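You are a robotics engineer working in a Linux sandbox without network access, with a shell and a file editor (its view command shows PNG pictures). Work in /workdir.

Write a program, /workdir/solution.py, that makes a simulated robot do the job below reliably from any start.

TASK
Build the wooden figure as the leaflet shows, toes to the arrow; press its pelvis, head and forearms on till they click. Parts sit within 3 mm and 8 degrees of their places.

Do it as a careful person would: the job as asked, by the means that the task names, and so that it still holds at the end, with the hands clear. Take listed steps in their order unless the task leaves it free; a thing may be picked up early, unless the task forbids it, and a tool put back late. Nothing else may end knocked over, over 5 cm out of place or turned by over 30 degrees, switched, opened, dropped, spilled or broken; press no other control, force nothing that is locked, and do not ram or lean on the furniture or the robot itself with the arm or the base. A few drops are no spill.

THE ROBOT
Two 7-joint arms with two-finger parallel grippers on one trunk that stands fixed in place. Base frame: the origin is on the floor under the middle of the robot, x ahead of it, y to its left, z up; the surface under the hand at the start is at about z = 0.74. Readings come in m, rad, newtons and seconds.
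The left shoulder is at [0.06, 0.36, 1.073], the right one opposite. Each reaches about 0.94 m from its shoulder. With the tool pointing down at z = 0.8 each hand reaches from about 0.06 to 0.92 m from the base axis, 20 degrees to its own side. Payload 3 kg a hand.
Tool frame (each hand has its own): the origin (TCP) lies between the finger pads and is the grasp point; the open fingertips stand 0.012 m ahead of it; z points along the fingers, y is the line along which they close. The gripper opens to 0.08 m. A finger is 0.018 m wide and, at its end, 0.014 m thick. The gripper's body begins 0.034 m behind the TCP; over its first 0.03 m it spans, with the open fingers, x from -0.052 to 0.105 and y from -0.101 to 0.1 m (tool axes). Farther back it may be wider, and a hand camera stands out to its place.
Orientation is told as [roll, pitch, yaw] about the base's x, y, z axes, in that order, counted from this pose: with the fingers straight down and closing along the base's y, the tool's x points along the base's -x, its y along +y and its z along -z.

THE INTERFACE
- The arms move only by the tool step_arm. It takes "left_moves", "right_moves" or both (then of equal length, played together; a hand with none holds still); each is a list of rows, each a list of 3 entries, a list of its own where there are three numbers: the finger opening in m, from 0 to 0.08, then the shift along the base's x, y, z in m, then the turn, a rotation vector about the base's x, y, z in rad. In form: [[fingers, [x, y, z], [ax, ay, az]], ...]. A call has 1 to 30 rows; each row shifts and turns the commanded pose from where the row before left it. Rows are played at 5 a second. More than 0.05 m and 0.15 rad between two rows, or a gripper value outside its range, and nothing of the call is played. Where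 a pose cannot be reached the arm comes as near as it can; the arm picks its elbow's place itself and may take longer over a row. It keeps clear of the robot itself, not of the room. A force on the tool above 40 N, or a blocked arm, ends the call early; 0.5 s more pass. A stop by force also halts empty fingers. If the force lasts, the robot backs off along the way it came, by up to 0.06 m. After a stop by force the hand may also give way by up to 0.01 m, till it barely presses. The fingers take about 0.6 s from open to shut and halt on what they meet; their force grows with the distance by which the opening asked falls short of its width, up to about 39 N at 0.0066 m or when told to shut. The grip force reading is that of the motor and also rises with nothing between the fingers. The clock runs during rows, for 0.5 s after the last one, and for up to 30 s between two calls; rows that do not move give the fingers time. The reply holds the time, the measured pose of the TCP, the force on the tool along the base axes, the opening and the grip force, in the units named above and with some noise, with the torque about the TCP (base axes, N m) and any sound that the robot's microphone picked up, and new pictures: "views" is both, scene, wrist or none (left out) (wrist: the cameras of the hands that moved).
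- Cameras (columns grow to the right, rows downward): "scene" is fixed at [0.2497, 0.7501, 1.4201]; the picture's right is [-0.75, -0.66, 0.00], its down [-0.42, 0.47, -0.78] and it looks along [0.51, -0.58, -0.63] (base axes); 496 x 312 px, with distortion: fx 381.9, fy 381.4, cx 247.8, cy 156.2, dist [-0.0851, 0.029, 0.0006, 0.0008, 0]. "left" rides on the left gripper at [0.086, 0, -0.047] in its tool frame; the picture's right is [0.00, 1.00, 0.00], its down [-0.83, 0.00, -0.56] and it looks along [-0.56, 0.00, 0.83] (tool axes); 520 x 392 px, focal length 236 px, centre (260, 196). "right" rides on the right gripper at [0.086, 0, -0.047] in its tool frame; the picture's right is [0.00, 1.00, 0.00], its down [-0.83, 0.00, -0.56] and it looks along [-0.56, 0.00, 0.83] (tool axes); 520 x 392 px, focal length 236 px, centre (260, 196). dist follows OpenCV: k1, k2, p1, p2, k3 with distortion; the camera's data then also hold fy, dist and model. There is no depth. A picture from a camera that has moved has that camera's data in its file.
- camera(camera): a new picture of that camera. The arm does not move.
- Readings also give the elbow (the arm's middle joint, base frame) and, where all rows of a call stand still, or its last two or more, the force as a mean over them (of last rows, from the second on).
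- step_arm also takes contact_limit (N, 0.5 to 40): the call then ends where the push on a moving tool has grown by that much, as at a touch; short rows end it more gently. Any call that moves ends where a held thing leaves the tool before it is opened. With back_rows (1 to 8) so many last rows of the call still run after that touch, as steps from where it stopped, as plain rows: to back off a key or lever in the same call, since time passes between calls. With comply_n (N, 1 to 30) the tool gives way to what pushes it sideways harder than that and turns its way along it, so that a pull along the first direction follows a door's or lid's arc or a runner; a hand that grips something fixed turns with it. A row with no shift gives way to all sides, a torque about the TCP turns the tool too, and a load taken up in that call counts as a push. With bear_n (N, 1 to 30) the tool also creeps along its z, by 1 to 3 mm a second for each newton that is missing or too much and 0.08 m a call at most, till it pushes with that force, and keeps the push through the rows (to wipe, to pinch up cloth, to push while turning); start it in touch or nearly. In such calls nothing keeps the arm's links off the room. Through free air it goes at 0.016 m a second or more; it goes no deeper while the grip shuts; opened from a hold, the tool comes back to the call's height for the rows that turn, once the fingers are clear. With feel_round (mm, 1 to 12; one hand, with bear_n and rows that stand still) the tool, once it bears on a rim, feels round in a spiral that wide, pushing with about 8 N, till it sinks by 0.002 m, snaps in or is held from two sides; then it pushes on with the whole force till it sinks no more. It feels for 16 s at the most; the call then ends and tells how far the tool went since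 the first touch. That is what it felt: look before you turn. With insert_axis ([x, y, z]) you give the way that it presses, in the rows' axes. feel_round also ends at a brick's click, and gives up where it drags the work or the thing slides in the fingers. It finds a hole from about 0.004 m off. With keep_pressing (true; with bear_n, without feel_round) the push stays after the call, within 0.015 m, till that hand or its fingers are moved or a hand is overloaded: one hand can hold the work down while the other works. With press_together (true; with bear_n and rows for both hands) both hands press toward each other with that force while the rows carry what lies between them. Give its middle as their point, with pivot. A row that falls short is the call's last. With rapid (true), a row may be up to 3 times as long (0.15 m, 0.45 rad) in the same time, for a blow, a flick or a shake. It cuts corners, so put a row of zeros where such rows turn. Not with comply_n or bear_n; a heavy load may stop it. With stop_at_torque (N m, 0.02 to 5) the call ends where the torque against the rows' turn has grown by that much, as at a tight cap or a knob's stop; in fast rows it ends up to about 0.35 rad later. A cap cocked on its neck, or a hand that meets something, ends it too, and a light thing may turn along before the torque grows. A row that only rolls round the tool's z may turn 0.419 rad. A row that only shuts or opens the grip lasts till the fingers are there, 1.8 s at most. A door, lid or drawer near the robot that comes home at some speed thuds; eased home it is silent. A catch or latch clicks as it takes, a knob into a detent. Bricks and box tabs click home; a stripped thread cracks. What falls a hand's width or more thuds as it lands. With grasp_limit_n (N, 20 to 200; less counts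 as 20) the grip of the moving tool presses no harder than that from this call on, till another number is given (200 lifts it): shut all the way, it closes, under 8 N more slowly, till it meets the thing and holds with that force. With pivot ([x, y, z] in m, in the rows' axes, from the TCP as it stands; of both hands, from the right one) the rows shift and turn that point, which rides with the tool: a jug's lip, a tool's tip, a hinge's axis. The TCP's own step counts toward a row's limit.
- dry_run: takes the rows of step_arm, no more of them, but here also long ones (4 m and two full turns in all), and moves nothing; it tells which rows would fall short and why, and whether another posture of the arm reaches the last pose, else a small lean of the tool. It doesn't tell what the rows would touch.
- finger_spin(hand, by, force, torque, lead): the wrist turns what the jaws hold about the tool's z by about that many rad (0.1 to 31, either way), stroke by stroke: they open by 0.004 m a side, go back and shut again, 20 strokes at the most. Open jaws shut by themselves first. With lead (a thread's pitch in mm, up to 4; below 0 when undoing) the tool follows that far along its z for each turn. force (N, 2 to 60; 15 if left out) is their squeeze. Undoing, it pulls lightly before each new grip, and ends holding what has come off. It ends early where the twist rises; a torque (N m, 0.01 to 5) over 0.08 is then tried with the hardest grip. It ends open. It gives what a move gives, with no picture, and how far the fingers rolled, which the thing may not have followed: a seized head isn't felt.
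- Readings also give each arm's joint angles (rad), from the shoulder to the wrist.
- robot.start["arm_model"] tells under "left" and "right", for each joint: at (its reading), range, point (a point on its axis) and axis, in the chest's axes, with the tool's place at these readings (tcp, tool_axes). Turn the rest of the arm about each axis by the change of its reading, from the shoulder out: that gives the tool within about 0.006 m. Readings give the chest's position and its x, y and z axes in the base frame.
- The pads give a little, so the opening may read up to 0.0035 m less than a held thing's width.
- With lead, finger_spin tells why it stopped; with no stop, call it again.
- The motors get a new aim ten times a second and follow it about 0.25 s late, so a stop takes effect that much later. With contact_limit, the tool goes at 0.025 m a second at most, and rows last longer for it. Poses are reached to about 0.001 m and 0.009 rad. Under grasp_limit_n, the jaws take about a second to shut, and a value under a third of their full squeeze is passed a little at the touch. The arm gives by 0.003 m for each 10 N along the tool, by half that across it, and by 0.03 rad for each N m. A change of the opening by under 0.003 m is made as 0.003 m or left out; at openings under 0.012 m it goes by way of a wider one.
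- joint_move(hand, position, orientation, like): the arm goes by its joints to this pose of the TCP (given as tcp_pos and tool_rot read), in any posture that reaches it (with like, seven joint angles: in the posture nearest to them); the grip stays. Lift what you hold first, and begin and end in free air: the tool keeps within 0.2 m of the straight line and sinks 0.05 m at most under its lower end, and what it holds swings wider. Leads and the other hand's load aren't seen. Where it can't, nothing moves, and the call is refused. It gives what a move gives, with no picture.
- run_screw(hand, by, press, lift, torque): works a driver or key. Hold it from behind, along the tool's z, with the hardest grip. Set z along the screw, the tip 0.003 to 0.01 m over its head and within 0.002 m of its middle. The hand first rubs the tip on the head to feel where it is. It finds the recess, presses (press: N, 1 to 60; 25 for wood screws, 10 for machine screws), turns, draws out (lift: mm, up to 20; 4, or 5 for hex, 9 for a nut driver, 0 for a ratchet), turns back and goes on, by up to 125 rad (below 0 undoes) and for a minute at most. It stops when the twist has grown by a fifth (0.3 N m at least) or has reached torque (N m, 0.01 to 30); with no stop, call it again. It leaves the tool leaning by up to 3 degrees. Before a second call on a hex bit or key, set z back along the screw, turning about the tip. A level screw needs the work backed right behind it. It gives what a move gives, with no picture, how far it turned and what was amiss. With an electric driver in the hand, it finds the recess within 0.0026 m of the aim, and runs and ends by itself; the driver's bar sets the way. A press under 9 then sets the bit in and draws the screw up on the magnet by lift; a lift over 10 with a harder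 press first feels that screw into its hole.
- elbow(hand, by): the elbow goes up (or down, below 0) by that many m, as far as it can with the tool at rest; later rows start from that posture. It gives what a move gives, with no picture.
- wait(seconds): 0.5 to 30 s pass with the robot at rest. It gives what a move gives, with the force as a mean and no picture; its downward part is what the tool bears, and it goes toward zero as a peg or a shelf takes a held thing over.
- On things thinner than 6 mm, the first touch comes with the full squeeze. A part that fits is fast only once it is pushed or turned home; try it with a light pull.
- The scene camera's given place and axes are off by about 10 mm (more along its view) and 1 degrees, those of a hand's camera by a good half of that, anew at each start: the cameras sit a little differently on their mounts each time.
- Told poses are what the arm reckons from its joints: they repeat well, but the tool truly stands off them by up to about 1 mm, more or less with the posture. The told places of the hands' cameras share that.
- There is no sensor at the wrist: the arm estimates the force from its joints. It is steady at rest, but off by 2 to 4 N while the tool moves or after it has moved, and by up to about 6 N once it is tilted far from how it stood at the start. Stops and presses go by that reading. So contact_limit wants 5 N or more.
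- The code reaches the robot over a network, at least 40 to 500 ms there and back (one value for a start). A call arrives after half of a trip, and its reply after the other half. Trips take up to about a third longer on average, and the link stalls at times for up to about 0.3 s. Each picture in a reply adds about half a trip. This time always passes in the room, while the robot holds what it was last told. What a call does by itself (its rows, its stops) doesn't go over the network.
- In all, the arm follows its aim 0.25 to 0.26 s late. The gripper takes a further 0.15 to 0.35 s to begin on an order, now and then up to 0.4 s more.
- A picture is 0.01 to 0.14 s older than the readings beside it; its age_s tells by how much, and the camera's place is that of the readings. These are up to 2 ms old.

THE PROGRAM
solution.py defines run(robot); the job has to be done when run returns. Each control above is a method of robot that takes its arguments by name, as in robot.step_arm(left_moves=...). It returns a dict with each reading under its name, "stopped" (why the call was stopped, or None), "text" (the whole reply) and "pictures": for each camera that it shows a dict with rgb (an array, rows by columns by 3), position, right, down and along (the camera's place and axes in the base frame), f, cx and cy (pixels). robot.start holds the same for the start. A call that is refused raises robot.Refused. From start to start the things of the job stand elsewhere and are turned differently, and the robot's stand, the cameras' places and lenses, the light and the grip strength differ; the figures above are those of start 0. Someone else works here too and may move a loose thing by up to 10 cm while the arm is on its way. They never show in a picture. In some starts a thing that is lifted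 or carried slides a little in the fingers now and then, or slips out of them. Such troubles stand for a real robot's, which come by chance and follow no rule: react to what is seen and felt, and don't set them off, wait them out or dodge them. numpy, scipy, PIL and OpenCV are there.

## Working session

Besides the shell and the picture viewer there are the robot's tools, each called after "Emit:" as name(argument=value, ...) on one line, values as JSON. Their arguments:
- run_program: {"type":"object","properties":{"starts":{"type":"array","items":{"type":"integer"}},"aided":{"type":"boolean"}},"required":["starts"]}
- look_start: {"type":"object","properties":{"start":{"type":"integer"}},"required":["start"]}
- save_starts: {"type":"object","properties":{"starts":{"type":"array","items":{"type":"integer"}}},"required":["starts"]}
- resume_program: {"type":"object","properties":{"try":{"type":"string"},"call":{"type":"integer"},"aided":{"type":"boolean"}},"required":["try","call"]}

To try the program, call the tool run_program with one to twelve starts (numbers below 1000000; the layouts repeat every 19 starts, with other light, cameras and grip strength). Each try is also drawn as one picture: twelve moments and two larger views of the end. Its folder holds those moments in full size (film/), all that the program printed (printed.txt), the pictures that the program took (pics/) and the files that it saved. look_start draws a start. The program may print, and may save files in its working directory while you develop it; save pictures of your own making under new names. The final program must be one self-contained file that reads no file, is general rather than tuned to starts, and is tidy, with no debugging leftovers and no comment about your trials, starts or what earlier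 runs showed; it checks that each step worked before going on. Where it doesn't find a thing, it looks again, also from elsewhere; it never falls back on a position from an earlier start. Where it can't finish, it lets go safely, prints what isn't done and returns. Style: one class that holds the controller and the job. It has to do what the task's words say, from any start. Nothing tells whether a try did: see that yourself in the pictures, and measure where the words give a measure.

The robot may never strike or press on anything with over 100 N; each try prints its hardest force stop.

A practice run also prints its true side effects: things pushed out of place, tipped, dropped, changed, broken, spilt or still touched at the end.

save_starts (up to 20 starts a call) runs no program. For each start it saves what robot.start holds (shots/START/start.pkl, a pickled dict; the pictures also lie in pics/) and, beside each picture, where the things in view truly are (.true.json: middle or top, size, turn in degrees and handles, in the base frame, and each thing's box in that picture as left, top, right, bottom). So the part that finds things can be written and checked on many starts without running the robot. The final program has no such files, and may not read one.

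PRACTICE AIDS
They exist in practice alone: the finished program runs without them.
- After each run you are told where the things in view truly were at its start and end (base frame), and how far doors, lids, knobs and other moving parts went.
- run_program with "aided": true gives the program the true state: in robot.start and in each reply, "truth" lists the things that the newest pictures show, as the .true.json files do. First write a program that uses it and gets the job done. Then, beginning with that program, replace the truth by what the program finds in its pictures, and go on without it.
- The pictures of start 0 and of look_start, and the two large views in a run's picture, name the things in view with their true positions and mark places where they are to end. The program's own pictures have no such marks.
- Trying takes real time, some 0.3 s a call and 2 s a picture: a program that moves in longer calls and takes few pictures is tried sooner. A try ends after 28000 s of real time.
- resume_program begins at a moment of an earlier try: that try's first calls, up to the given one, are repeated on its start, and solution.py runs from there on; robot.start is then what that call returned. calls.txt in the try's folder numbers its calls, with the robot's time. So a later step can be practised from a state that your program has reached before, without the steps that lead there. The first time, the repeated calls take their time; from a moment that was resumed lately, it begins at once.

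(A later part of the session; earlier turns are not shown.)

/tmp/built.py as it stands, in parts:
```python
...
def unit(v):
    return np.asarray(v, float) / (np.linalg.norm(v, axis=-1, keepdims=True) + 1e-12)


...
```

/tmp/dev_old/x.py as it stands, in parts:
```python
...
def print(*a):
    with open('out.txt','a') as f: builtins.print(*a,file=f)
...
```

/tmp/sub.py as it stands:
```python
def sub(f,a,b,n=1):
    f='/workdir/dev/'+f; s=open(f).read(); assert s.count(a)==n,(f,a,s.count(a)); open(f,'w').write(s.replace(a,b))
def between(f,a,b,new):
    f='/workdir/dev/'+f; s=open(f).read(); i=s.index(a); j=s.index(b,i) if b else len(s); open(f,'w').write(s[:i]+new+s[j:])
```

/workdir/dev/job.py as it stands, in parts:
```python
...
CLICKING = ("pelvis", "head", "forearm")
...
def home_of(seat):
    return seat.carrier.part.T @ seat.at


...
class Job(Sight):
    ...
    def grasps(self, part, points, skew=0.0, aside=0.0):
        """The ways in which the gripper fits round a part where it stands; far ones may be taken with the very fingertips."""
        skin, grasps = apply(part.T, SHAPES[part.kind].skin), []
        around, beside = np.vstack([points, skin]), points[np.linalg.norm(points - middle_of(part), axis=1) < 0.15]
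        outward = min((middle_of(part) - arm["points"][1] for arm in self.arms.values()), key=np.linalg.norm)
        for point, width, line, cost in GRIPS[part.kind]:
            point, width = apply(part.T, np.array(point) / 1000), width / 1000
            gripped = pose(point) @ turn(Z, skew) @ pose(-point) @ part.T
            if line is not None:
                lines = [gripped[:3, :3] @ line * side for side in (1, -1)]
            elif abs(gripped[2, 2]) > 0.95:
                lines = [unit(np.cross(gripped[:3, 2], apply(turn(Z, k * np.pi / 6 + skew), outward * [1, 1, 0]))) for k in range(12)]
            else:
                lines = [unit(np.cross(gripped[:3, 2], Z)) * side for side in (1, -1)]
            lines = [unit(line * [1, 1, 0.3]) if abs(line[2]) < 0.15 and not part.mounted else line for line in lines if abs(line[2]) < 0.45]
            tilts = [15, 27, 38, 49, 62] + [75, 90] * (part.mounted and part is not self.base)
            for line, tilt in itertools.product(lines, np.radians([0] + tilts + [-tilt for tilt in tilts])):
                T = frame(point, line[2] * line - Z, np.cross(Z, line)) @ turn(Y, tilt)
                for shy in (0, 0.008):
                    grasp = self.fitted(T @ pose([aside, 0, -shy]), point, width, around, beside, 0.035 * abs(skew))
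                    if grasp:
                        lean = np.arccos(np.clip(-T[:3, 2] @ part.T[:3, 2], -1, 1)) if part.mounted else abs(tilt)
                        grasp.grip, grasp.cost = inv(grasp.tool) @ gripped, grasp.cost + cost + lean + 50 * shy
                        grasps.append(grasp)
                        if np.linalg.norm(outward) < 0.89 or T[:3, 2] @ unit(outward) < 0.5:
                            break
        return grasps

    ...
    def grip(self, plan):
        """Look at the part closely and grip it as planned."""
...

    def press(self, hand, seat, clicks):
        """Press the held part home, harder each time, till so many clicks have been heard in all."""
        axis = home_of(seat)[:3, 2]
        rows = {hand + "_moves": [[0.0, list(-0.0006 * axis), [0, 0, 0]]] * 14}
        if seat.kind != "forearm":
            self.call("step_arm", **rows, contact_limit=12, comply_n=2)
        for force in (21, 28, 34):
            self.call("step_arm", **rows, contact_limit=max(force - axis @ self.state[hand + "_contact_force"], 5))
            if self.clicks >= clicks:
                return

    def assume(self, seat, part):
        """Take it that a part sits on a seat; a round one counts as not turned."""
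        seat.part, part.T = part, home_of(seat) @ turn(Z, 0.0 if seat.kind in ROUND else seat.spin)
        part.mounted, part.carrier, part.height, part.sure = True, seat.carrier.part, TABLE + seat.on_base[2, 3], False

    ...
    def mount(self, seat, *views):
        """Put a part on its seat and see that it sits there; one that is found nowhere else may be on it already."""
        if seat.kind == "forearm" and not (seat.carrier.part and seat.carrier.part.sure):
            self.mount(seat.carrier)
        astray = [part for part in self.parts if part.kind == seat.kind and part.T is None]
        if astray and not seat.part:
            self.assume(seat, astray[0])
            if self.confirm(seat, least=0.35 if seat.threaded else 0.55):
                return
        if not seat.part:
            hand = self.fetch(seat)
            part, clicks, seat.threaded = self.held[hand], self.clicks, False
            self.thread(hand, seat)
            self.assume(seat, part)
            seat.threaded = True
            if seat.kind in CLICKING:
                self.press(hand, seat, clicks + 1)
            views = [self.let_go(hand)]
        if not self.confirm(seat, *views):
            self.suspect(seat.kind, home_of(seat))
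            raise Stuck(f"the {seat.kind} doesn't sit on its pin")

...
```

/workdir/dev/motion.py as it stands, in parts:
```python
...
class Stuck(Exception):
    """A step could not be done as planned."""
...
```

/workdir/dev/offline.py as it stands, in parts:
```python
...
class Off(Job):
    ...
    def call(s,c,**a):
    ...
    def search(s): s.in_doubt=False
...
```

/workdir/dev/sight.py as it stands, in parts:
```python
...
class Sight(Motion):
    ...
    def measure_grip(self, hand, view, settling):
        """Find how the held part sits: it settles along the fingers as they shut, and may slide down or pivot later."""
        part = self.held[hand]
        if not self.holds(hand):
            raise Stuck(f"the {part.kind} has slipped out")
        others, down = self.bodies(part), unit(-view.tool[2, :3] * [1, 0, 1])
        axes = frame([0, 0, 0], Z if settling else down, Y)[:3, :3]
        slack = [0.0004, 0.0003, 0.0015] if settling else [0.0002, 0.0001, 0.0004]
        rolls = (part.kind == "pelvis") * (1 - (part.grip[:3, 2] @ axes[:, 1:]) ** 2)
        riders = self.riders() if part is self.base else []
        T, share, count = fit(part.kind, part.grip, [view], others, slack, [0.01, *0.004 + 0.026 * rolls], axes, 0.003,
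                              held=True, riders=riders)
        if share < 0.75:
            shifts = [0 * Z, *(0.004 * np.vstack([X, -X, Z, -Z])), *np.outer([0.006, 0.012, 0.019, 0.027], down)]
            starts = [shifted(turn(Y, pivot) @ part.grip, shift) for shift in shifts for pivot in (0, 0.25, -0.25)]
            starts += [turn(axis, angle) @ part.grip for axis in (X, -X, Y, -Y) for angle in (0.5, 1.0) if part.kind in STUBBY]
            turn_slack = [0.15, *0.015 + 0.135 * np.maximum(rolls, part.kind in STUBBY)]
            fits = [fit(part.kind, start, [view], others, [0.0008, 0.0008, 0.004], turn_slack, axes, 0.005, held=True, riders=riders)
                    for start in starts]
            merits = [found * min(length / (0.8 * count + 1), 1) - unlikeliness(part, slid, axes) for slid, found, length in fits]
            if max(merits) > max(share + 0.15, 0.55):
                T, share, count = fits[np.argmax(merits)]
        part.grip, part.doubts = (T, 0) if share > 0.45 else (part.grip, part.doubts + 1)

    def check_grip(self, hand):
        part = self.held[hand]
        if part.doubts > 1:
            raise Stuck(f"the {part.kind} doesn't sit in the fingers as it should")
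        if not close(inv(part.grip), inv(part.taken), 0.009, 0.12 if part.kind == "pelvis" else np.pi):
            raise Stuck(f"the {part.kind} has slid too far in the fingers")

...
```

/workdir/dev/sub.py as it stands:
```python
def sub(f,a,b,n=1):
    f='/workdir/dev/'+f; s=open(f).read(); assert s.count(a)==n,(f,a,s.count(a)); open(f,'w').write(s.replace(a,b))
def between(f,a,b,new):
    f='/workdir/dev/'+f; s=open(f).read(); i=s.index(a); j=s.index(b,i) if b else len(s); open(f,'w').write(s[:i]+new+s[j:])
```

```bash
cd /workdir/runs; awk '/== step 2[3-7]/{p=1} p' 045_start106/out.txt | grep -n -A45 "put the left forearm\|put the right forearm" | cut -c1-170 | head -110
```

```text
1:== step 23 put the left forearm on c457 t1146.0 real1204
2-c457 grip forearm right at[ 627.8 -336.3  748.8] tilt0 w8+16 cost-0.1
3-   v175 see forearm d[-0.2 -0.   0.5] sh0.99/131 err[-0.4 -1.3  1.8] tilt0/0 yaw-92/-93
4-   v178 carrier chest d[-0.   0.2 -0.5] a[-0.1  0.1  1.2] sh0.98/53 err[-0.1  0.1  0.3] tilt0/0 yaw93/-88
5-   v178 carrier upper arm d[ 0.4 -0.6 -0.8] a[-0.1  0.  -0.5] sh0.85/41 err[-0.1 -1.2  0.8] tilt50/52 yaw-89/-108
6-   v179 carrier chest d[-0.1 -0.7 -0.3] a[0.  0.1 0.2] sh0.96/95 err[-0.1 -0.6  0. ] tilt0/0 yaw93/-88
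7-   v179 carrier upper arm d[-0.1  0.5 -1. ] a[ 0.2  0.1 -0. ] sh0.82/66 err[-0.2 -0.7 -0.3] tilt50/52 yaw-89/-108
8-   v179 c471 over seat [-0.7 -0.  12.8] pin10 F[ 0.5 -0.9 -2.1]
9-   v180 c473 over seat [0.4 1.2 4. ] pin10 F[ 0.4  0.2 -0.7]
10-   c474 step_arm lim=21.595196495288075 None ['heard: snap'] r F[-1.2 -4.3  4.8] p[ 606.7 -115.6 1070.7]
11-   v181 sits forearm True d[ 2.5 -0.1 -0.7] sh0.98/41 w0.79 err[-25.4 172.6 274.2] tilt50/0 yaw-89/-93
12-== step 24 press the clicking parts home c476 t1197.2 real1262
13:== step 25 put the right forearm on c476 t1197.2 real1262
14-c476 grip forearm right at[ 630.7 -276.1  748.9] tilt49 w8+16 cost0.9
15-   v183 see forearm d[-0.3  0.1  0.2] sh0.98/180 err[-0.5 -1.   1.6] tilt0/0 yaw-94/-93
16-   v184 grip forearm d[0.2 0.9 1.6] a[-0.1  0.1  0.1] sh0.86/88 err[-0.3  1.2 -0.4] tilt0/1 yaw-94/-93
17-   v185 grip forearm d[ 0.1 -0.5 -0. ] a[-0.1 -0.1  0.1] sh0.98/90 err[ 0.7  0.  -1.2] tilt50/50 yaw-87/-85
18-   v186 weak chest sh0.00/0
19-   v186 weak chest sh0.00/0
20-   v186 carrier chest d[-0.1  0.5 -0.1] a[ 0.   0.  -0.8] sh0.00/0 err[-0.2 -1.  -0. ] tilt0/0 yaw92/-87
21-   v186 carrier upper arm d[ 0.7  0.6 -0.2] a[ 0.  -0.  -0.3] sh0.99/132 err[ 0.5 -0.7  0.8] tilt50/51 yaw93/-173
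22-   v187 weak chest sh0.00/0
23-   v187 weak chest sh0.00/0
24-   v187 carrier chest d[ 0.1  0.  -0.3] a[-0.  0. -0.] sh0.00/0 err[-0.1 -1.  -0.3] tilt0/0 yaw92/-87
25-   v187 carrier upper arm d[ 0.2  0.2 -0.5] a[ 0.2 -0.   0.1] sh0.99/194 err[ 0.6 -0.6  0.4] tilt50/51 yaw93/-173
26-   v187 c490 over seat [-1.1 -0.1 13. ] pin10 F[0.4 0.2 0.5]
27-   c491 step_arm lim=9 row 14 :  changed by as much as was asked; the commanded pose now lies [] r F[0.1 1.3 3.5] p[ 596.3  122.6 1078.3]
28-   v188 c492 over seat [-2.1  1.1  8.2] pin10 F[0.  1.9 3.6]
29-   v191 weak chest sh0.00/0
30-   v191 weak chest sh0.00/0
31-   v191 carrier chest d[-0.2 -0.4  0. ] a[ 0. -0. -0.] sh0.00/0 err[-0.3 -0.4 -0.3] tilt0/0 yaw92/-87
32-   v191 carrier upper arm d[-0.2 -0.5  0. ] a[ 0.1 -0.1 -0.2] sh1.00/195 err[ 0.5 -0.1  0.5] tilt50/51 yaw93/-173
33-   v191 c497 over seat [ 0.1 -0.1 12.7] pin10 F[0.  0.5 1.4]
34-   v192 c499 over seat [0.8 0.  6.6] pin10 F[-0.7  0.6  4.5]
35-   v195 weak chest sh0.00/0
36-   v195 weak chest sh0.00/0
37-   v195 carrier chest d[ 0.1 -0.1 -0.1] a[-0.   0.  -0.1] sh0.00/0 err[-0.2 -0.5 -0.4] tilt0/0 yaw92/-88
38-   v195 carrier upper arm d[ 0.2 -0.1 -0.1] a[ 0.  -0.  -0.1] sh0.99/194 err[ 0.7 -0.2  0.4] tilt50/51 yaw92/-174
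39-   v195 c504 over seat [ 1.5  0.3 12.9] pin10 F[-0.1  0.2  0.6]
40-   v196 grip forearm d[ 1.4 -0.3 -4.3] a[0.1 7.9 0.1] sh0.49/70 err[ 0.2  0.7 -1.3] tilt56/64 yaw-91/-91
41-   v196 c506 over seat [-5.7  1.3  7.9] pin10 F[-0.1  2.1  3.6]
42-   v198 grip forearm d[ 0.1  0.2 -0.6] a[ 0. -0. -0.] sh0.77/90 err[ 0.3  0.1 -0.3] tilt58/66 yaw-88/-87
43-   v199 weak chest sh0.00/0
44-   v199 weak chest sh0.00/0
45-   v199 carrier chest d[-1.   0.2 -0.1] a[-0.  -0.  -0.3] sh0.00/0 err[-0.2 -0.3 -0.4] tilt0/0 yaw92/-87
46-   v199 carrier upper arm d[-0.9  0.2 -0.1] a[-0.2 -0.  -0.4] sh0.98/215 err[-0.   0.1  0.2] tilt50/52 yaw92/-174
47-   v199 c511 over seat [-1.5  0.3 13. ] pin10 F[-1.2 -1.3  0.1]
48-   v200 c513 over seat [-2.2  0.2  3.3] pin10 F[-1.5 -0.2  1.1]
49-   c514 step_arm lim=20.397930025751513 None [] r F[-0.2 -1.1 -0.7] p[ 598.2  112.8 1066.6]
50-   c515 step_arm lim=29.28542821428917 None [] r F[-1.2  0.5  1.7] p[ 598.1  104.9 1060.5]
51-   c516 step_arm lim=32.48575412622228 None [] r F[-1.3  1.   1.6] p[ 597.9   98.1 1055.5]
52-   c517 step_arm lim=None None ['heard: thud'] r F[ 1.8  0.8 -0.1] p[ 598.1   98.1 1054.4]
53-   v201 sits forearm False d[-0.4 -0.2 -0.1] sh0.00/88 w0.03 err[-12.7 204.5   1. ] tilt50/52 yaw-88/-83
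54-   v203 carrier chest d[ 0.8 -0.7  1.4] a[-0.2 -0.   2.6] sh0.95/117 err[ 0.6 -0.9  1. ] tilt0/0 yaw94/-86
55-   v203 carrier upper arm d[-0.2 -0.8  0.6] a[-0.4 -0.1  4.6] sh0.98/85 err[-0.2 -0.7  0.7] tilt50/52 yaw97/-171
56-   v203 sits forearm False d[-0.   0.2 -0.1] sh0.01/129 w0.01 
57-!! STUCK the forearm doesn't sit on its pin @ mount
58-v220 stock missing [] lying ['forearm']
```

```bash
cd /workdir/runs; for r in 042* 044* 045*; do awk -v r=${r: -3} '/== step/{p=($0~/forearm on/)} p&&/grip forearm (left|right)/{printf "\n%s %s %s ", r,$4,$(NF-2)} p&&/over seat/{match($0,/seat \[[^]]*\]/); printf "%s ", substr($0,RSTART+5,RLENGTH-5)} p&&/snap/{printf "SNAP "} p&&/STUCK/{printf "STUCK "}' $r/out.txt | sed 's/  */ /g'; done | cut -c1-230
```

```text
t92 right tilt0 STUCK 
t92 right tilt0 [ 0.7 -0.8 13.1] [ 0.5 -1.4 3.4] SNAP 
t92 right tilt62 [-0.6 -0.1 13.1] [-0.7 -2.8 2.9] SNAP 
t93 right tilt0 [ 0.9 -0.4 13.6] [0.1 0.5 2.9] SNAP 
t93 right tilt49 [-0.5 -0.4 13.5] [-0.4 0.1 3.3] SNAP 
t94 right tilt0 [ 0.3 0.1 13.3] [-0.3 1.3 3. ] SNAP 
t94 right tilt38 [-0.2 0.6 13.5] [-2.8 1. 8.3] [ 0.5 0. 13.7] [-1.3 0.5 3.1] SNAP 
t95 right tilt49 [-0. -0.3 13.5] [1.4 1.1 3.6] SNAP 
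t95 right tilt0 [ 0.4 1. 12.4] [0.1 0.3 3.3] SNAP 
t96 right tilt49 [-0.5 -0.4 12.4] [-0.2 -0.2 3.4] SNAP 
t96 right tilt0 [-0.1 -0.3 13.4] [0.5 1.3 3.5] SNAP 
t97 right tilt38 [ 0.6 -0.4 13.6] [ 0.2 -0.5 2.4] SNAP 
t97 left tilt15 [-0.3 0.3 12.8] [ 0.4 -0. 3.5] SNAP 
100 right tilt49 [ 0.6 -0.6 12.9] [-1. -1. 2.8] SNAP 
100 right tilt0 [ 0.9 0.3 12.8] [ 0.4 -0.5 4.4] SNAP 
101 right tilt0 [-0.1 -0.4 13.2] [1.6 2.1 3. ] SNAP 
101 right tilt49 [-0.2 -0.3 13. ] [0.1 0.4 2.4] SNAP 
102 right tilt49 [ 0. 0. 13.4] [0.1 0.1 3.7] SNAP 
102 right tilt0 [ 0.5 -0.3 12.8] [0. 0.4 2.7] SNAP 
103 right tilt49 [ 0.1 0.6 13.6] [ 1. -1.4 2.6] SNAP 
103 right tilt0 [ 0.4 0.5 12.2] [-0. 0.9 4.2] SNAP 
104 right tilt0 [ 0.4 0.1 13.3] [ 1.3 -0.3 3.1] SNAP 
104 right tilt49 [-0.9 0.9 13.4] [-1.7 0.7 6.8] [ 0.5 -0.1 13.2] [-4. 0.9 6.8] [ 2.6 0.4 13.9] [3.1 0.1 3. ] SNAP 
t98 left tilt15 [ 0. -0.6 12.8] [ 0.2 -0.9 3.6] SNAP 
t98 right tilt0 [ 1. -0.5 13.1] [1.2 0.4 3.3] SNAP 
t99 right tilt0 [ 0.7 -0.3 13.6] [ 0.6 -0. 2.8] SNAP 
t99 right tilt49 [-0.8 -0.5 12.6] [0.2 0.4 3.9] SNAP 
105 right tilt0 [-0.3 -0. 13.1] [ 0. -0.4 3.2] SNAP 
105 right tilt49 [ 0.2 -0.9 13.6] [-1.6 -0.4 8.1] [-0.1 1.1 12.7] [-1. 0.7 8.9] [ 1.7 -0.1 13.3] [ 2.4 -0.1 3.4] SNAP 
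106 right tilt0 [-0.7 -0. 12.8] [0.4 1.2 4. ] SNAP 
106 right tilt49 [-1.1 -0.1 13. ] [-2.1 1.1 8.2] [ 0.1 -0.1 12.7] [0.8 0. 6.6] [ 1.5 0.3 12.9] [-5.7 1.3 7.9] [-1.5 0.3 13. ] [-2.2 0.2 3.3] STUCK 
106 left tilt49 [-0. -0.5 13.8] [0. 0.4 2.9] SNAP 
108 right tilt0 [-1. -0.1 13.1] [-0.6 -0.2 2.9] SNAP 
108 left tilt27 [ 0.1 0.6 13.2] [ 0.3 -1.3 2.7] SNAP 
109 right tilt49 [ 0.2 0.1 13. ] [-0.6 -0.1 2.6] SNAP 
109 right tilt0 STUCK 
109 right tilt0 [ 0.8 0.7 13.3] [-0.2 -0.1 3.4] SNAP 
110 right tilt49 [-0.7 -0.2 13.5] [-0.3 0.2 2.9] SNAP 
110 right tilt0 [-0.1 -0.7 13.4] [ 0.2 -0.8 2.6] SNAP 
111 right tilt0 [ 0.4 -0.1 13.2] [-0.4 0.5 3.1] SNAP 
111 right tilt62 [-0.6 0. 13.3] [-0.5 -0.3 3.3] STUCK 
111 left tilt0 [ 0.5 0.6 12.9] [ 0.6 -0.1 5.7] [-0.5 0.7 13.7] [-1.2 0.5 2.8] SNAP 
112 right tilt0 [ 0.3 0.8 13. ] [0.1 0.4 3.2] SNAP 
112 right tilt49 [-0.3 0.2 13. ] [-0.7 1.7 2.9] SNAP 
```

```bash
cd /workdir/dev; export OPENBLAS_NUM_THREADS=1; python3 - <<'EOF'
from sub import *
sub('sight.py','''                              held=True, riders=riders)
        if share < 0.75:
''','''                              held=True, riders=riders)
        if count < 15:
            return
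        if share < 0.75:
''')
sub('sight.py','''0.12 if part.kind == "pelvis" else np.pi''','''0.12 if part.kind in ("pelvis", "forearm") else np.pi''')
sub('job.py','''                        grasp.grip, grasp.cost = inv(grasp.tool) @ gripped, grasp.cost + cost + lean + 50 * shy
''','''                        grasp.grip = inv(grasp.tool) @ gripped
                        end_on = max(grasp.grip[:3, 2] @ unit(MOUNT[:3, 3]) - 0.85, 0) * (part.kind == "forearm" and not part.mounted)
                        grasp.cost += cost + lean + 50 * shy + 10 * end_on
''')
between('job.py','''    def press(self, hand, seat, clicks):''','''    def assume(self, seat, part):''','''    def press(self, hand, seat, clicks):
        """Press the held part home, harder each time, till so many clicks have been heard in all; tells whether it met its seat."""
        axis, unmet = home_of(seat)[:3, 2], 0
        rows = {hand + "_moves": [[0.0, list(-0.0006 * axis), [0, 0, 0]]] * 14}
        if seat.kind != "forearm":
            self.call("step_arm", **rows, contact_limit=12, comply_n=2)
        for force in (21, 28, 34):
            unmet += not self.call("step_arm", **rows, contact_limit=max(force - axis @ self.state[hand + "_contact_force"], 5))["stopped"]
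            if self.clicks >= clicks or unmet == 2:
                break
        return self.clicks >= clicks or unmet < 2

''')
sub('job.py','''            self.assume(seat, part)
            seat.threaded = True
            if seat.kind in CLICKING:
                self.press(hand, seat, clicks + 1)
''','''            if seat.kind in CLICKING and not self.press(hand, seat, clicks + 1):
                raise Stuck(f"the {seat.kind} has missed its pin")
            self.assume(seat, part)
            seat.threaded = True
''')
EOF
grep -n "def press" -A14 job.py; cat offall.sh; cat offline.py | head -75
```

```text
572:    def press(self, hand, seat, clicks):
573-        """Press the held part home, harder each time, till so many clicks have been heard in all; tells whether it met its seat."""
574-        axis, unmet = home_of(seat)[:3, 2], 0
575-        rows = {hand + "_moves": [[0.0, list(-0.0006 * axis), [0, 0, 0]]] * 14}
576-        if seat.kind != "forearm":
577-            self.call("step_arm", **rows, contact_limit=12, comply_n=2)
578-        for force in (21, 28, 34):
579-            unmet += not self.call("step_arm", **rows, contact_limit=max(force - axis @ self.state[hand + "_contact_force"], 5))["stopped"]
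580-            if self.clicks >= clicks or unmet == 2:
581-                break
582-        return self.clicks >= clicks or unmet < 2
583-
584-    def assume(self, seat, part):
585-        """Take it that a part sits on a seat; a round one counts as not turned."""
586-        seat.part, part.T = part, home_of(seat) @ turn(Z, 0.0 if seat.kind in ROUND else seat.spin)
#!/bin/bash
export OPENBLAS_NUM_THREADS=1; cd /workdir/dev
L=${1:-list(range(19))}
timeout 560 python3 offline.py "($L)[0::2]" $2 > /tmp/o0 2>&1 & timeout 560 python3 offline.py "($L)[1::2]" $2 > /tmp/o1 2>&1; wait; cat /tmp/o0 /tmp/o1 | sort -n | cut -c1-260
"""kinematic dry run of the whole job on stored scenes: offline.py 'layouts' [jitter seed]"""
import sys,pickle,time,os,glob,traceback
import job,sight
from job import *
np.set_printoptions(precision=2,suppress=True,linewidth=200)
def make_scenes():
    import data; from collect import unpack
    for d in data.RUNS:
        n=int(d.split('start')[1])%19; f=f'/workdir/scenes/{n}.pkl'
        if os.path.exists(f): continue
        old=not os.path.exists(d+'/data.pkl'); st=pickle.load(open(d+('/log.pkl' if old else '/data.pkl'),'rb'))[0]
        st={k:v for k,v in st.items() if k not in('pictures','truth')}
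        V=[v for v in data.load(d)[0] if v.survey]; data.seg(V,'/workdir/dev/net.pkl'); j=Job(SimpleNamespace(start=st)); j.map_table(V)
        print(n,[p.kind for p in j.parts if p.T is None],[p.kind for p in j.standing() if p.T[2,2]<0.95],np.round([j.front,j.back,j.end],2),flush=True)
        pickle.dump({'start':st,'T':[p.T for p in j.parts],**{k:getattr(j,k) for k in('boards','fixtures','front','back','end')}},open(f,'wb'))
class Off(Job):
    def __init__(s,sc,verbose):
        super().__init__(SimpleNamespace(start=sc['start'],Refused=KeyError)); s.n=0; s.out=[]; s.verbose=verbose; s.expect=0
        for k in('boards','fixtures','front','back','end'): setattr(s,k,sc[k])
        for p,T in zip(s.parts,sc['T']): p.T=T
    def say(s,*a):
        s.out.append(' '.join(map(str,a)))
        if s.verbose: print(*a,flush=True)
    def put(s,h,T,q):
        q,met=settle(s.arms[h],T[None],np.array(q)[None],10,margin=0.03,pull=0.0)
        if not met[0]: s.say('!unreach',h)
        s.state.update({h+'_tcp_pos':T[:3,3],h+'_tool_rot':euler(T[:3,:3]),h+'_joint angles':q[0]})
    def call(s,c,**a):
        s.n+=1
        if c=='joint_move': s.put(a['hand'],pose(a['position'],Rotation.from_euler('xyz',a['orientation']).as_matrix()@TOOL_DOWN),a['like'])
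        for h in HANDS:
            if h+'_moves' in a:
                T=s.tool(h); assert len(a[h+'_moves'])<=30
                for w,d,r in a[h+'_moves']:
                    assert np.linalg.norm(d)<=0.05 and np.linalg.norm(r)<=0.15
                    T=pose(T[:3,3]+d,Rotation.from_rotvec(r).as_matrix()@T[:3,:3])
                s.put(h,T,s.joints(h)); s.state[h+'_grip_width']=w or (s.held[h].width if s.held[h] else s.expect)
        return {'stopped':None,'text':''}
    def look(s,h,*g,**k): return s.slide(h,*g) if g else s.fingers(h,s.opening[h],1)
    def recognise(s,*a): pass
    def measure_mounted(s,*a): pass
    def sits(s,*a): return True
    def explore(s): pass
    def search(s): s.in_doubt=False
    def press(s,hand,seat,clicks): s.clicks=clicks
    def foot_angle(s,seat):
        s.views_of(apply(home_of(seat),[0,-0.01,0.008]),2,0.9); return seat.side*gap(home_of(seat),seat.part.T)[1][2]
    def nudge(s,seat,a,b): super().nudge(seat,a,b); seat.part.T=home_of(seat)@turn(Z,seat.side*b)
    def grip(s,p):
        s.expect=p.grasp.width
        if s.verbose: print(f'{s.n} grip {p.part.kind} {p.hand} {p.part.T[:3,3]} w{s.expect} tilt{np.degrees(np.arccos(-p.grasp.tool[2,2].clip(-1,1))):.0f} cost{p.cost:.1f}',flush=True)
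        super().grip(p)
    def put_down(s,h,g):
        if s.held[h] is s.base: s.say('B')
        p=s.held[h]; super().put_down(h,g)
        if s.verbose: print('   put with up',p.T[2,:3])
        if p.kind=='foot' and -0.5<p.T[2,2]<-0.2: p.T=resting('foot',X*np.sign(p.T[2,0]),np.arctan2(p.T[1,1],p.T[0,1]),np.append(middle_of(p)[:2],s.level(p.T[:3,3])))
        if p.kind=='foot' and p.T[2,2]>0.4: p.T=frame([*p.T[:2,3],s.level(p.T[:3,3])],Z,p.T[:3,0]) if 0 else resting('foot',Z,np.arctan2(p.T[1,1],p.T[0,1])+np.pi/2,np.append(middle_of(p)[:2],s.level(p.T[:3,3])))
    def set_aside(s,p,*a,**k):
        r=super().set_aside(p,*a,**k); s.say('+' if r else 'NO',p.kind); return r
def main():
    job.fit=lambda k,T,*a,**kw:(T,1,100); job.print=lambda t:t.startswith('Not') and print(t[:100])
    for n in eval(sys.argv[1]):
        o=Off(pickle.load(open(f'/workdir/scenes/{n}.pkl','rb')),'-v' in sys.argv); t=time.time()
        Stuck.__init__=lambda self,*a:(Exception.__init__(self,*a),o.say('!!',*a))[0]
        o.persist=lambda step,*a,tries:Job.persist(o,step,*a,tries=2)
        o.build(); r='ok' if all(s.part for s in o.seats.values()) else 'FAIL'
        print(n,r,o.n,f'{time.time()-t:.0f}s site{o.site[:2]}','; '.join(o.out)[:400],flush=True)
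if __name__=='__main__':
    os.makedirs('/workdir/scenes',exist_ok=True)
    make_scenes() if sys.argv[1]=='make' else main()
```

```bash
cd /workdir/runs; sed -i 's/def press(s,hand,seat,clicks): s.clicks=clicks/def press(s,hand,seat,clicks): s.clicks=clicks; return True/' ../dev/offline.py; grep -h "grip forearm d" 03*/out.txt 04*/out.txt | python3 -c "
import sys,re
import numpy as np
for l in sys.stdin:
    a=np.array(re.search(r' a\[([^]]*)\]',l).group(1).split(),float)
    if abs(a).max()>2: print(l.strip()[:130])
"; cd ../dev; ./offall.sh '[11,12,5,9]'
```

```text
v224 grip forearm d[0.4 0.2 1.1] a[-0.1 -2.5 -0.1] sh0.13/15
v201 grip forearm d[-0.4 -0.1  0.7] a[ 0.1 -2.6  0.1] sh0.27/37
v203 grip forearm d[ 0.8 -0.3 -0.8] a[-0.2 -2.3 -0.1] sh1.00/15
v192 grip forearm d[ 1.2  0.4 -2.3] a[-0.2  4.1 -0.1] sh0.41/61
v196 grip forearm d[ 1.4 -0.3 -4.3] a[0.1 7.9 0.1] sh0.49/70 err[ 0.2  0.7 -1.3] tilt56/64 yaw-91/-91
v173 grip forearm d[-0.8 -0.2 -6.9] a[  0.  -15.4   0. ] sh0.80/5
v200 grip forearm d[-1.3 -0.3 -0.6] a[ 0.   2.2 -0.2] sh0.93/44 err[ 1.6  0.2 -1.2] tilt51/51 yaw92/-96
5 ok 480 236s site[ 0.6  -0.01] + foot; NO chest; B; + chest; B; + thigh
9 ok 421 142s site[0.58 0.  ] + neck; B
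11 ok 435 156s site[0.6 0. ] B; + upper arm
12 ok 471 172s site[0.6 0. ] + neck; + thigh; B; NO foot; + thigh; + foot
```

```bash
cd /workdir; cat solution.py; ls dev/resume.txt dev/last.txt 2>&1
```

```text
import sys; sys.path.insert(0,'/workdir/dev')
from harness import run
ls: cannot access 'dev/resume.txt': No such file or directory
ls: cannot access 'dev/last.txt': No such file or directory
```

Emit:
run_program(starts=[106,107,111,113,114,115,116,117], aided=true)

```text
start 106: the program ran to its end; ended at 1471 s after 576 calls; force stops 0; side effects: none; picture: runs/046_start106/film.png
truly, at the start (base frame, m): figure base middle [0.672, -0.025, 0.832], turned 104.0 degrees; figure foot middle [0.523, 0.238, 0.747], turned 148.0 degrees; figure shin middle [0.666, 0.444, 0.769], turned 161.0 degrees; knee ball middle [0.76, 0.119, 0.747], turned 38.0 degrees; figure thigh middle [0.606, 0.376, 0.769], turned -17.0 degrees; figure foot middle [0.8, 0.033, 0.747], turned 75.0 degrees; figure shin middle [0.589, 0.206, 0.769], turned -43.0 degrees; knee ball middle [0.554, 0.166, 0.747], turned 175.0 degrees; figure thigh middle [0.64, 0.171, 0.769], turned 154.0 degrees; waist ball middle [0.891, -0.34, 0.748], turned -111.0 degrees; figure chest middle [0.929, -0.125, 0.77], turned -163.0 degrees; figure neck middle [0.797, -0.424, 0.746], turned -125.0 degrees; upper arm middle [0.851, -0.039, 0.77], turned -153.0 degrees; upper arm middle [0.619, -0.16, 0.778], turned 6.0 degrees; figure pelvis middle [0.686, -0.479, 0.75], turned -74.0 degrees; figure head middle [0.541, -0.314, 0.753], turned 131.0 degrees
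truly, at the end (base frame, m): figure base middle [0.604, -0.001, 0.832], turned -89.0 degrees; figure foot middle [0.592, -0.015, 0.769], turned -89.0 degrees; figure shin middle [0.604, 0.013, 0.806], turned 143.0 degrees; knee ball middle [0.605, -0.015, 0.842], turned -21.0 degrees; figure thigh middle [0.604, 0.013, 0.878], turned -26.0 degrees; figure foot middle [0.592, 0.013, 0.769], turned -90.0 degrees; figure shin middle [0.605, -0.015, 0.806], turned -118.0 degrees; knee ball middle [0.604, 0.013, 0.842], turned 154.0 degrees; figure thigh middle [0.605, -0.015, 0.878], turned 122.0 degrees; waist ball middle [0.604, -0.001, 0.948], turned -120.0 degrees; figure chest middle [0.604, -0.001, 0.986], turned 91.0 degrees; figure neck middle [0.604, -0.001, 1.014], turned -111.0 degrees; upper arm middle [0.605, -0.06, 1.022], turned 26.0 degrees; upper arm middle [0.603, 0.059, 1.022], turned 111.0 degrees; figure pelvis middle [0.604, -0.001, 0.971], turned 91.0 degrees; figure head middle [0.605, -0.001, 1.041], turned -95.0 degrees
The figure is built.
done 576 225 1470.7

start 107: the program ran to its end; ended at 1828 s after 656 calls; force stops 0; side effects: none; picture: runs/046_start107/film.png
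truly, at the start (base frame, m): figure base middle [0.719, 0.022, 0.832], turned 176.0 degrees; figure foot middle [0.643, 0.231, 0.747], turned 7.0 degrees; figure shin middle [0.845, 0.032, 0.769], turned -146.0 degrees; knee ball middle [0.723, 0.131, 0.747], turned 161.0 degrees; figure thigh middle [0.639, 0.166, 0.769], turned 137.0 degrees; figure foot middle [0.773, 0.436, 0.747], turned 20.0 degrees; figure shin middle [0.533, 0.235, 0.769], turned 154.0 degrees; knee ball middle [0.598, 0.301, 0.747], turned -24.0 degrees; figure thigh middle [0.61, 0.063, 0.769], turned 98.0 degrees; waist ball middle [0.665, -0.423, 0.748], turned -64.0 degrees; figure chest middle [0.861, -0.041, 0.77], turned 12.0 degrees; figure neck middle [0.568, -0.019, 0.746], turned 50.0 degrees; upper arm middle [0.747, -0.242, 0.778], turned 153.0 degrees; upper arm middle [0.864, -0.15, 0.77], turned 46.0 degrees; figure pelvis middle [0.784, -0.461, 0.75], turned 112.0 degrees; figure head middle [0.62, -0.12, 0.753], turned 157.0 degrees
truly, at the end (base frame, m): figure base middle [0.601, -0.001, 0.832], turned -90.0 degrees; figure foot middle [0.589, -0.015, 0.769], turned -89.0 degrees; figure shin middle [0.601, -0.015, 0.806], turned -179.0 degrees; knee ball middle [0.601, -0.015, 0.842], turned 172.0 degrees; figure thigh middle [0.601, -0.015, 0.878], turned 76.0 degrees; figure foot middle [0.589, 0.013, 0.769], turned -88.0 degrees; figure shin middle [0.601, 0.013, 0.806], turned 175.0 degrees; knee ball middle [0.601, 0.013, 0.842], turned -29.0 degrees; figure thigh middle [0.601, 0.013, 0.878], turned 125.0 degrees; waist ball middle [0.601, -0.001, 0.948], turned -37.0 degrees; figure chest middle [0.601, -0.001, 0.986], turned 90.0 degrees; figure neck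 middle [0.601, -0.001, 1.014], turned 46.0 degrees; upper arm middle [0.601, -0.061, 1.022], turned 80.0 degrees; upper arm middle [0.6, 0.058, 1.022], turned 76.0 degrees; figure pelvis middle [0.601, -0.001, 0.971], turned 90.0 degrees; figure head middle [0.601, -0.001, 1.041], turned 78.0 degrees
The figure is built.
done 656 255 1827.8

start 111: the program ran to its end; ended at 1417 s after 522 calls; force stops 0; side effects: none; picture: runs/046_start111/film.png
truly, at the start (base frame, m): figure base middle [0.671, -0.058, 0.832], turned -56.0 degrees; figure foot middle [0.8, 0.096, 0.747], turned 100.0 degrees; figure shin middle [0.591, 0.163, 0.769], turned 76.0 degrees; knee ball middle [0.635, 0.232, 0.747], turned -145.0 degrees; figure thigh middle [0.648, 0.116, 0.769], turned 44.0 degrees; figure foot middle [0.718, 0.374, 0.747], turned 143.0 degrees; figure shin middle [0.845, 0.26, 0.777], turned 28.0 degrees; knee ball middle [0.784, 0.424, 0.747], turned -74.0 degrees; figure thigh middle [0.764, 0.258, 0.777], turned 51.0 degrees; waist ball middle [0.809, -0.086, 0.748], turned 21.0 degrees; figure chest middle [0.899, -0.295, 0.778], turned -49.0 degrees; figure neck middle [0.757, -0.349, 0.754], turned 133.0 degrees; upper arm middle [0.65, -0.215, 0.77], turned -142.0 degrees; upper arm middle [0.862, -0.09, 0.77], turned 92.0 degrees; figure pelvis middle [0.791, -0.4, 0.763], turned -142.0 degrees; figure head middle [0.589, -0.228, 0.753], turned 133.0 degrees
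truly, at the end (base frame, m): figure base middle [0.623, -0.002, 0.832], turned -92.0 degrees; figure foot middle [0.61, -0.015, 0.769], turned -91.0 degrees; figure shin middle [0.623, -0.015, 0.806], turned -1.0 degrees; knee ball middle [0.623, -0.016, 0.842], turned 174.0 degrees; figure thigh middle [0.623, -0.016, 0.878], turned 28.0 degrees; figure foot middle [0.611, 0.012, 0.769], turned -90.0 degrees; figure shin middle [0.623, 0.012, 0.806], turned -20.0 degrees; knee ball middle [0.624, 0.012, 0.842], turned -84.0 degrees; figure thigh middle [0.624, 0.012, 0.878], turned 3.0 degrees; waist ball middle [0.624, -0.001, 0.948], turned 36.0 degrees; figure chest middle [0.623, -0.002, 0.986], turned 90.0 degrees; figure neck middle [0.623, -0.002, 1.014], turned -137.0 degrees; upper arm middle [0.623, -0.061, 1.022], turned 155.0 degrees; upper arm middle [0.623, 0.058, 1.022], turned 114.0 degrees; figure pelvis middle [0.623, -0.002, 0.971], turned 90.0 degrees; figure head middle [0.623, -0.002, 1.041], turned -88.0 degrees
The figure is built.
done 522 206 1417.3

start 113: the program ran to its end; ended at 1400 s after 574 calls; force stops 0; side effects: none; picture: runs/046_start113/film.png
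truly, at the start (base frame, m): figure base middle [0.574, 0.086, 0.832], turned -3.0 degrees; figure foot middle [0.513, 0.395, 0.747], turned -128.0 degrees; figure shin middle [0.553, 0.508, 0.769], turned 17.0 degrees; knee ball middle [0.841, 0.045, 0.747], turned -169.0 degrees; figure thigh middle [0.718, 0.378, 0.777], turned -133.0 degrees; figure foot middle [0.57, 0.253, 0.747], turned -102.0 degrees; figure shin middle [0.822, 0.13, 0.769], turned -47.0 degrees; knee ball middle [0.598, 0.414, 0.747], turned -16.0 degrees; figure thigh middle [0.488, 0.333, 0.769], turned -132.0 degrees; waist ball middle [0.569, -0.025, 0.748], turned -156.0 degrees; figure chest middle [0.746, -0.255, 0.778], turned 44.0 degrees; figure neck middle [0.593, -0.121, 0.746], turned 122.0 degrees; upper arm middle [0.61, -0.076, 0.77], turned 79.0 degrees; upper arm middle [0.654, -0.154, 0.778], turned 83.0 degrees; figure pelvis middle [0.724, 0.096, 0.75], turned -37.0 degrees; figure head middle [0.709, -0.063, 0.753], turned 118.0 degrees
truly, at the end (base frame, m): figure base middle [0.596, 0.001, 0.832], turned -90.0 degrees; figure foot middle [0.584, -0.013, 0.769], turned -87.0 degrees; figure shin middle [0.596, 0.015, 0.806], turned -26.0 degrees; knee ball middle [0.597, -0.013, 0.842], turned -31.0 degrees; figure thigh middle [0.596, 0.016, 0.878], turned -160.0 degrees; figure foot middle [0.584, 0.015, 0.769], turned -89.0 degrees; figure shin middle [0.597, -0.013, 0.806], turned -162.0 degrees; knee ball middle [0.597, 0.015, 0.842], turned -17.0 degrees; figure thigh middle [0.597, -0.012, 0.878], turned -104.0 degrees; waist ball middle [0.596, 0.002, 0.948], turned -158.0 degrees; figure chest middle [0.596, 0.002, 0.986], turned 92.0 degrees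; figure neck middle [0.596, 0.002, 1.014], turned 146.0 degrees; upper arm middle [0.594, 0.061, 1.022], turned 145.0 degrees; upper arm middle [0.598, -0.058, 1.022], turned 38.0 degrees; figure pelvis middle [0.596, 0.001, 0.971], turned 92.0 degrees; figure head middle [0.596, 0.001, 1.041], turned 147.0 degrees
The figure is built.
done 574 219 1399.5

start 114: the program ran to its end; ended at 1383 s after 570 calls; force stops 0; side effects: none; picture: runs/046_start114/film.png
truly, at the start (base frame, m): figure base middle [0.88, 0.034, 0.832], turned -132.0 degrees; figure foot middle [0.578, 0.256, 0.747], turned -45.0 degrees; figure shin middle [0.674, 0.221, 0.769], turned -12.0 degrees; knee ball middle [0.665, 0.416, 0.747], turned -174.0 degrees; figure thigh middle [0.743, 0.311, 0.777], turned -125.0 degrees; figure foot middle [0.611, 0.089, 0.747], turned -109.0 degrees; figure shin middle [0.706, 0.111, 0.769], turned 148.0 degrees; knee ball middle [0.621, 0.189, 0.747], turned 153.0 degrees; figure thigh middle [0.677, 0.173, 0.769], turned 14.0 degrees; waist ball middle [0.818, 0.184, 0.748], turned -92.0 degrees; figure chest middle [0.565, -0.15, 0.77], turned 105.0 degrees; figure neck middle [0.532, -0.367, 0.746], turned 135.0 degrees; upper arm middle [0.714, 0.068, 0.77], turned 77.0 degrees; upper arm middle [0.754, -0.165, 0.778], turned 93.0 degrees; figure pelvis middle [0.556, -0.045, 0.75], turned 45.0 degrees; figure head middle [0.64, -0.382, 0.753], turned -5.0 degrees
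truly, at the end (base frame, m): figure base middle [0.601, -0.001, 0.832], turned -88.0 degrees; figure foot middle [0.589, -0.016, 0.769], turned -88.0 degrees; figure shin middle [0.6, 0.013, 0.806], turned 2.0 degrees; knee ball middle [0.6, 0.013, 0.842], turned 133.0 degrees; figure thigh middle [0.6, 0.013, 0.878], turned -166.0 degrees; figure foot middle [0.588, 0.012, 0.769], turned -88.0 degrees; figure shin middle [0.602, -0.015, 0.806], turned 156.0 degrees; knee ball middle [0.602, -0.015, 0.842], turned 147.0 degrees; figure thigh middle [0.602, -0.015, 0.878], turned -25.0 degrees; waist ball middle [0.601, -0.001, 0.948], turned -57.0 degrees; figure chest middle [0.601, -0.002, 0.986], turned 91.0 degrees; figure neck middle [0.601, -0.002, 1.014], turned -159.0 degrees; upper arm middle [0.599, 0.058, 1.022], turned 1.0 degrees; upper arm middle [0.602, -0.061, 1.022], turned 77.0 degrees; figure pelvis middle [0.601, -0.001, 0.971], turned 93.0 degrees; figure head middle [0.601, -0.002, 1.041], turned 134.0 degrees
The figure is built.
done 570 227 1382.9

start 115: the program ran to its end; ended at 2008 s after 903 calls; force stops 0; side effects: fig arm1 on the floor; picture: runs/046_start115/film.png
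truly, at the start (base frame, m): figure base middle [0.707, -0.007, 0.832], turned 35.0 degrees; figure foot middle [0.653, 0.289, 0.747], turned 134.0 degrees; figure shin middle [0.577, 0.423, 0.769], turned -162.0 degrees; knee ball middle [0.545, 0.099, 0.747], turned 70.0 degrees; figure thigh middle [0.661, 0.219, 0.769], turned -121.0 degrees; figure foot middle [0.525, 0.405, 0.747], turned 173.0 degrees; figure shin middle [0.602, 0.267, 0.769], turned -85.0 degrees; knee ball middle [0.754, 0.299, 0.755], turned 138.0 degrees; figure thigh middle [0.874, 0.119, 0.75], turned -167.0 degrees; waist ball middle [0.576, -0.41, 0.748], turned -165.0 degrees; figure chest middle [0.586, -0.248, 0.77], turned -169.0 degrees; figure neck middle [0.765, -0.376, 0.754], turned -69.0 degrees; upper arm middle [0.547, 0.041, 0.77], turned 152.0 degrees; upper arm middle [0.614, -0.133, 0.77], turned 143.0 degrees; figure pelvis middle [0.885, -0.051, 0.75], turned 87.0 degrees; figure head middle [0.562, -0.056, 0.753], turned -140.0 degrees
truly, at the end (base frame, m): figure base middle [0.663, 0.001, 0.832], turned -92.0 degrees; figure foot middle [0.651, 0.015, 0.769], turned -91.0 degrees; figure shin middle [0.664, 0.015, 0.806], turned 157.0 degrees; knee ball middle [0.663, -0.013, 0.842], turned 47.0 degrees; figure thigh middle [0.664, 0.015, 0.878], turned -143.0 degrees; figure foot middle [0.65, -0.013, 0.769], turned -90.0 degrees; figure shin middle [0.663, -0.013, 0.806], turned -135.0 degrees; knee ball middle [0.664, 0.015, 0.842], turned 121.0 degrees; figure thigh middle [0.662, -0.013, 0.878], turned 70.0 degrees; waist ball middle [0.663, 0.001, 0.948], turned -72.0 degrees; figure chest middle [0.663, 0.001, 0.986], turned 88.0 degrees; figure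 neck middle [0.663, 0.001, 1.015], turned -27.0 degrees; upper arm middle [0.665, 0.06, 1.022], turned -171.0 degrees; upper arm middle [0.618, 0.247, 0.008], turned -27.0 degrees; figure pelvis middle [0.663, 0.001, 0.971], turned -92.0 degrees; figure head middle [0.663, 0.002, 1.041], turned -98.0 degrees
Not done: turn the left foot to the arrow (not begun).
Not done: turn the right foot to the arrow (not begun).
Not done: press the clicking parts home (not begun).
Not done: put the right upper arm on
done 903 376 2008.2

start 116: the program ran to its end; ended at 1242 s after 498 calls; force stops 0; side effects: none; picture: runs/046_start116/film.png
truly, at the start (base frame, m): figure base middle [0.724, 0.042, 0.832], turned -73.0 degrees; figure foot middle [0.465, 0.161, 0.747], turned -71.0 degrees; figure shin middle [0.431, 0.292, 0.769], turned -86.0 degrees; knee ball middle [0.62, 0.229, 0.747], turned -52.0 degrees; figure thigh middle [0.385, 0.186, 0.769], turned 80.0 degrees; figure foot middle [0.367, 0.23, 0.747], turned 86.0 degrees; figure shin middle [0.497, 0.318, 0.777], turned -86.0 degrees; knee ball middle [0.564, 0.064, 0.747], turned 93.0 degrees; figure thigh middle [0.439, 0.355, 0.769], turned 172.0 degrees; waist ball middle [0.447, -0.007, 0.748], turned -94.0 degrees; figure chest middle [0.684, -0.207, 0.77], turned -45.0 degrees; figure neck middle [0.428, -0.068, 0.746], turned 115.0 degrees; upper arm middle [0.464, 0.095, 0.77], turned 158.0 degrees; upper arm middle [0.345, 0.09, 0.77], turned -114.0 degrees; figure pelvis middle [0.662, -0.354, 0.753], turned -125.0 degrees; figure head middle [0.541, -0.099, 0.754], turned 30.0 degrees
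truly, at the end (base frame, m): figure base middle [0.637, 0.0, 0.832], turned -91.0 degrees; figure foot middle [0.625, 0.014, 0.769], turned -94.0 degrees; figure shin middle [0.637, -0.014, 0.806], turned -169.0 degrees; knee ball middle [0.638, 0.014, 0.842], turned -52.0 degrees; figure thigh middle [0.637, -0.014, 0.878], turned 64.0 degrees; figure foot middle [0.625, -0.014, 0.769], turned -91.0 degrees; figure shin middle [0.638, 0.013, 0.806], turned -158.0 degrees; knee ball middle [0.637, -0.015, 0.842], turned 80.0 degrees; figure thigh middle [0.638, 0.014, 0.878], turned 169.0 degrees; waist ball middle [0.637, -0.001, 0.948], turned -94.0 degrees; figure chest middle [0.637, -0.001, 0.986], turned 89.0 degrees; figure neck middle [0.637, 0.0, 1.014], turned 47.0 degrees; upper arm middle [0.636, -0.06, 1.022], turned 35.0 degrees; upper arm middle [0.638, 0.059, 1.022], turned -103.0 degrees; figure pelvis middle [0.637, 0.0, 0.971], turned 90.0 degrees; figure head middle [0.637, -0.001, 1.041], turned 166.0 degrees
The figure is built.
done 498 193 1242.4

start 117: the program ran to its end; ended at 1523 s after 576 calls; force stops 1, the hardest at 40 N; side effects: none; picture: runs/046_start117/film.png
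truly, at the start (base frame, m): figure base middle [0.535, 0.093, 0.832], turned 96.0 degrees; figure foot middle [0.385, 0.021, 0.747], turned 13.0 degrees; figure shin middle [0.602, 0.3, 0.777], turned -13.0 degrees; figure thigh middle [0.389, 0.095, 0.769], turned -68.0 degrees; figure foot middle [0.552, 0.523, 0.747], turned 137.0 degrees; figure shin middle [0.409, 0.17, 0.769], turned 70.0 degrees; knee ball middle [0.547, 0.218, 0.747], turned -18.0 degrees; figure thigh middle [0.448, 0.26, 0.769], turned 89.0 degrees; waist ball middle [0.337, -0.177, 0.748], turned -86.0 degrees; figure chest middle [0.748, -0.175, 0.77], turned -74.0 degrees; figure neck middle [0.67, -0.069, 0.746], turned 110.0 degrees; upper arm middle [0.306, 0.104, 0.77], turned 124.0 degrees; upper arm middle [0.39, -0.04, 0.77], turned 105.0 degrees; figure pelvis middle [0.571, -0.038, 0.75], turned -106.0 degrees; figure head middle [0.653, -0.377, 0.753], turned -104.0 degrees; figure forearm middle [0.44, -0.24, 0.783], turned -90.0 degrees
truly, at the end (base frame, m): figure base middle [0.593, 0.001, 0.832], turned -91.0 degrees; figure foot middle [0.581, -0.013, 0.769], turned -89.0 degrees; figure shin middle [0.594, 0.014, 0.806], turned 39.0 degrees; knee ball middle [0.593, -0.013, 0.842], turned 120.0 degrees; figure thigh middle [0.593, -0.013, 0.878], turned -47.0 degrees; figure foot middle [0.581, 0.014, 0.769], turned -90.0 degrees; figure shin middle [0.593, -0.013, 0.806], turned 122.0 degrees; knee ball middle [0.594, 0.014, 0.842], turned -44.0 degrees; figure thigh middle [0.594, 0.014, 0.878], turned 124.0 degrees; waist ball middle [0.593, 0.001, 0.948], turned 159.0 degrees; figure chest middle [0.593, 0.0, 0.986], turned 89.0 degrees; figure neck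 middle [0.593, 0.0, 1.014], turned 133.0 degrees; upper arm middle [0.594, 0.06, 1.022], turned 101.0 degrees; upper arm middle [0.592, -0.059, 1.022], turned 38.0 degrees; figure pelvis middle [0.593, 0.001, 0.971], turned 89.0 degrees; figure head middle [0.593, 0.0, 1.041], turned 124.0 degrees
The figure is built.
done 576 232 1523.0
```

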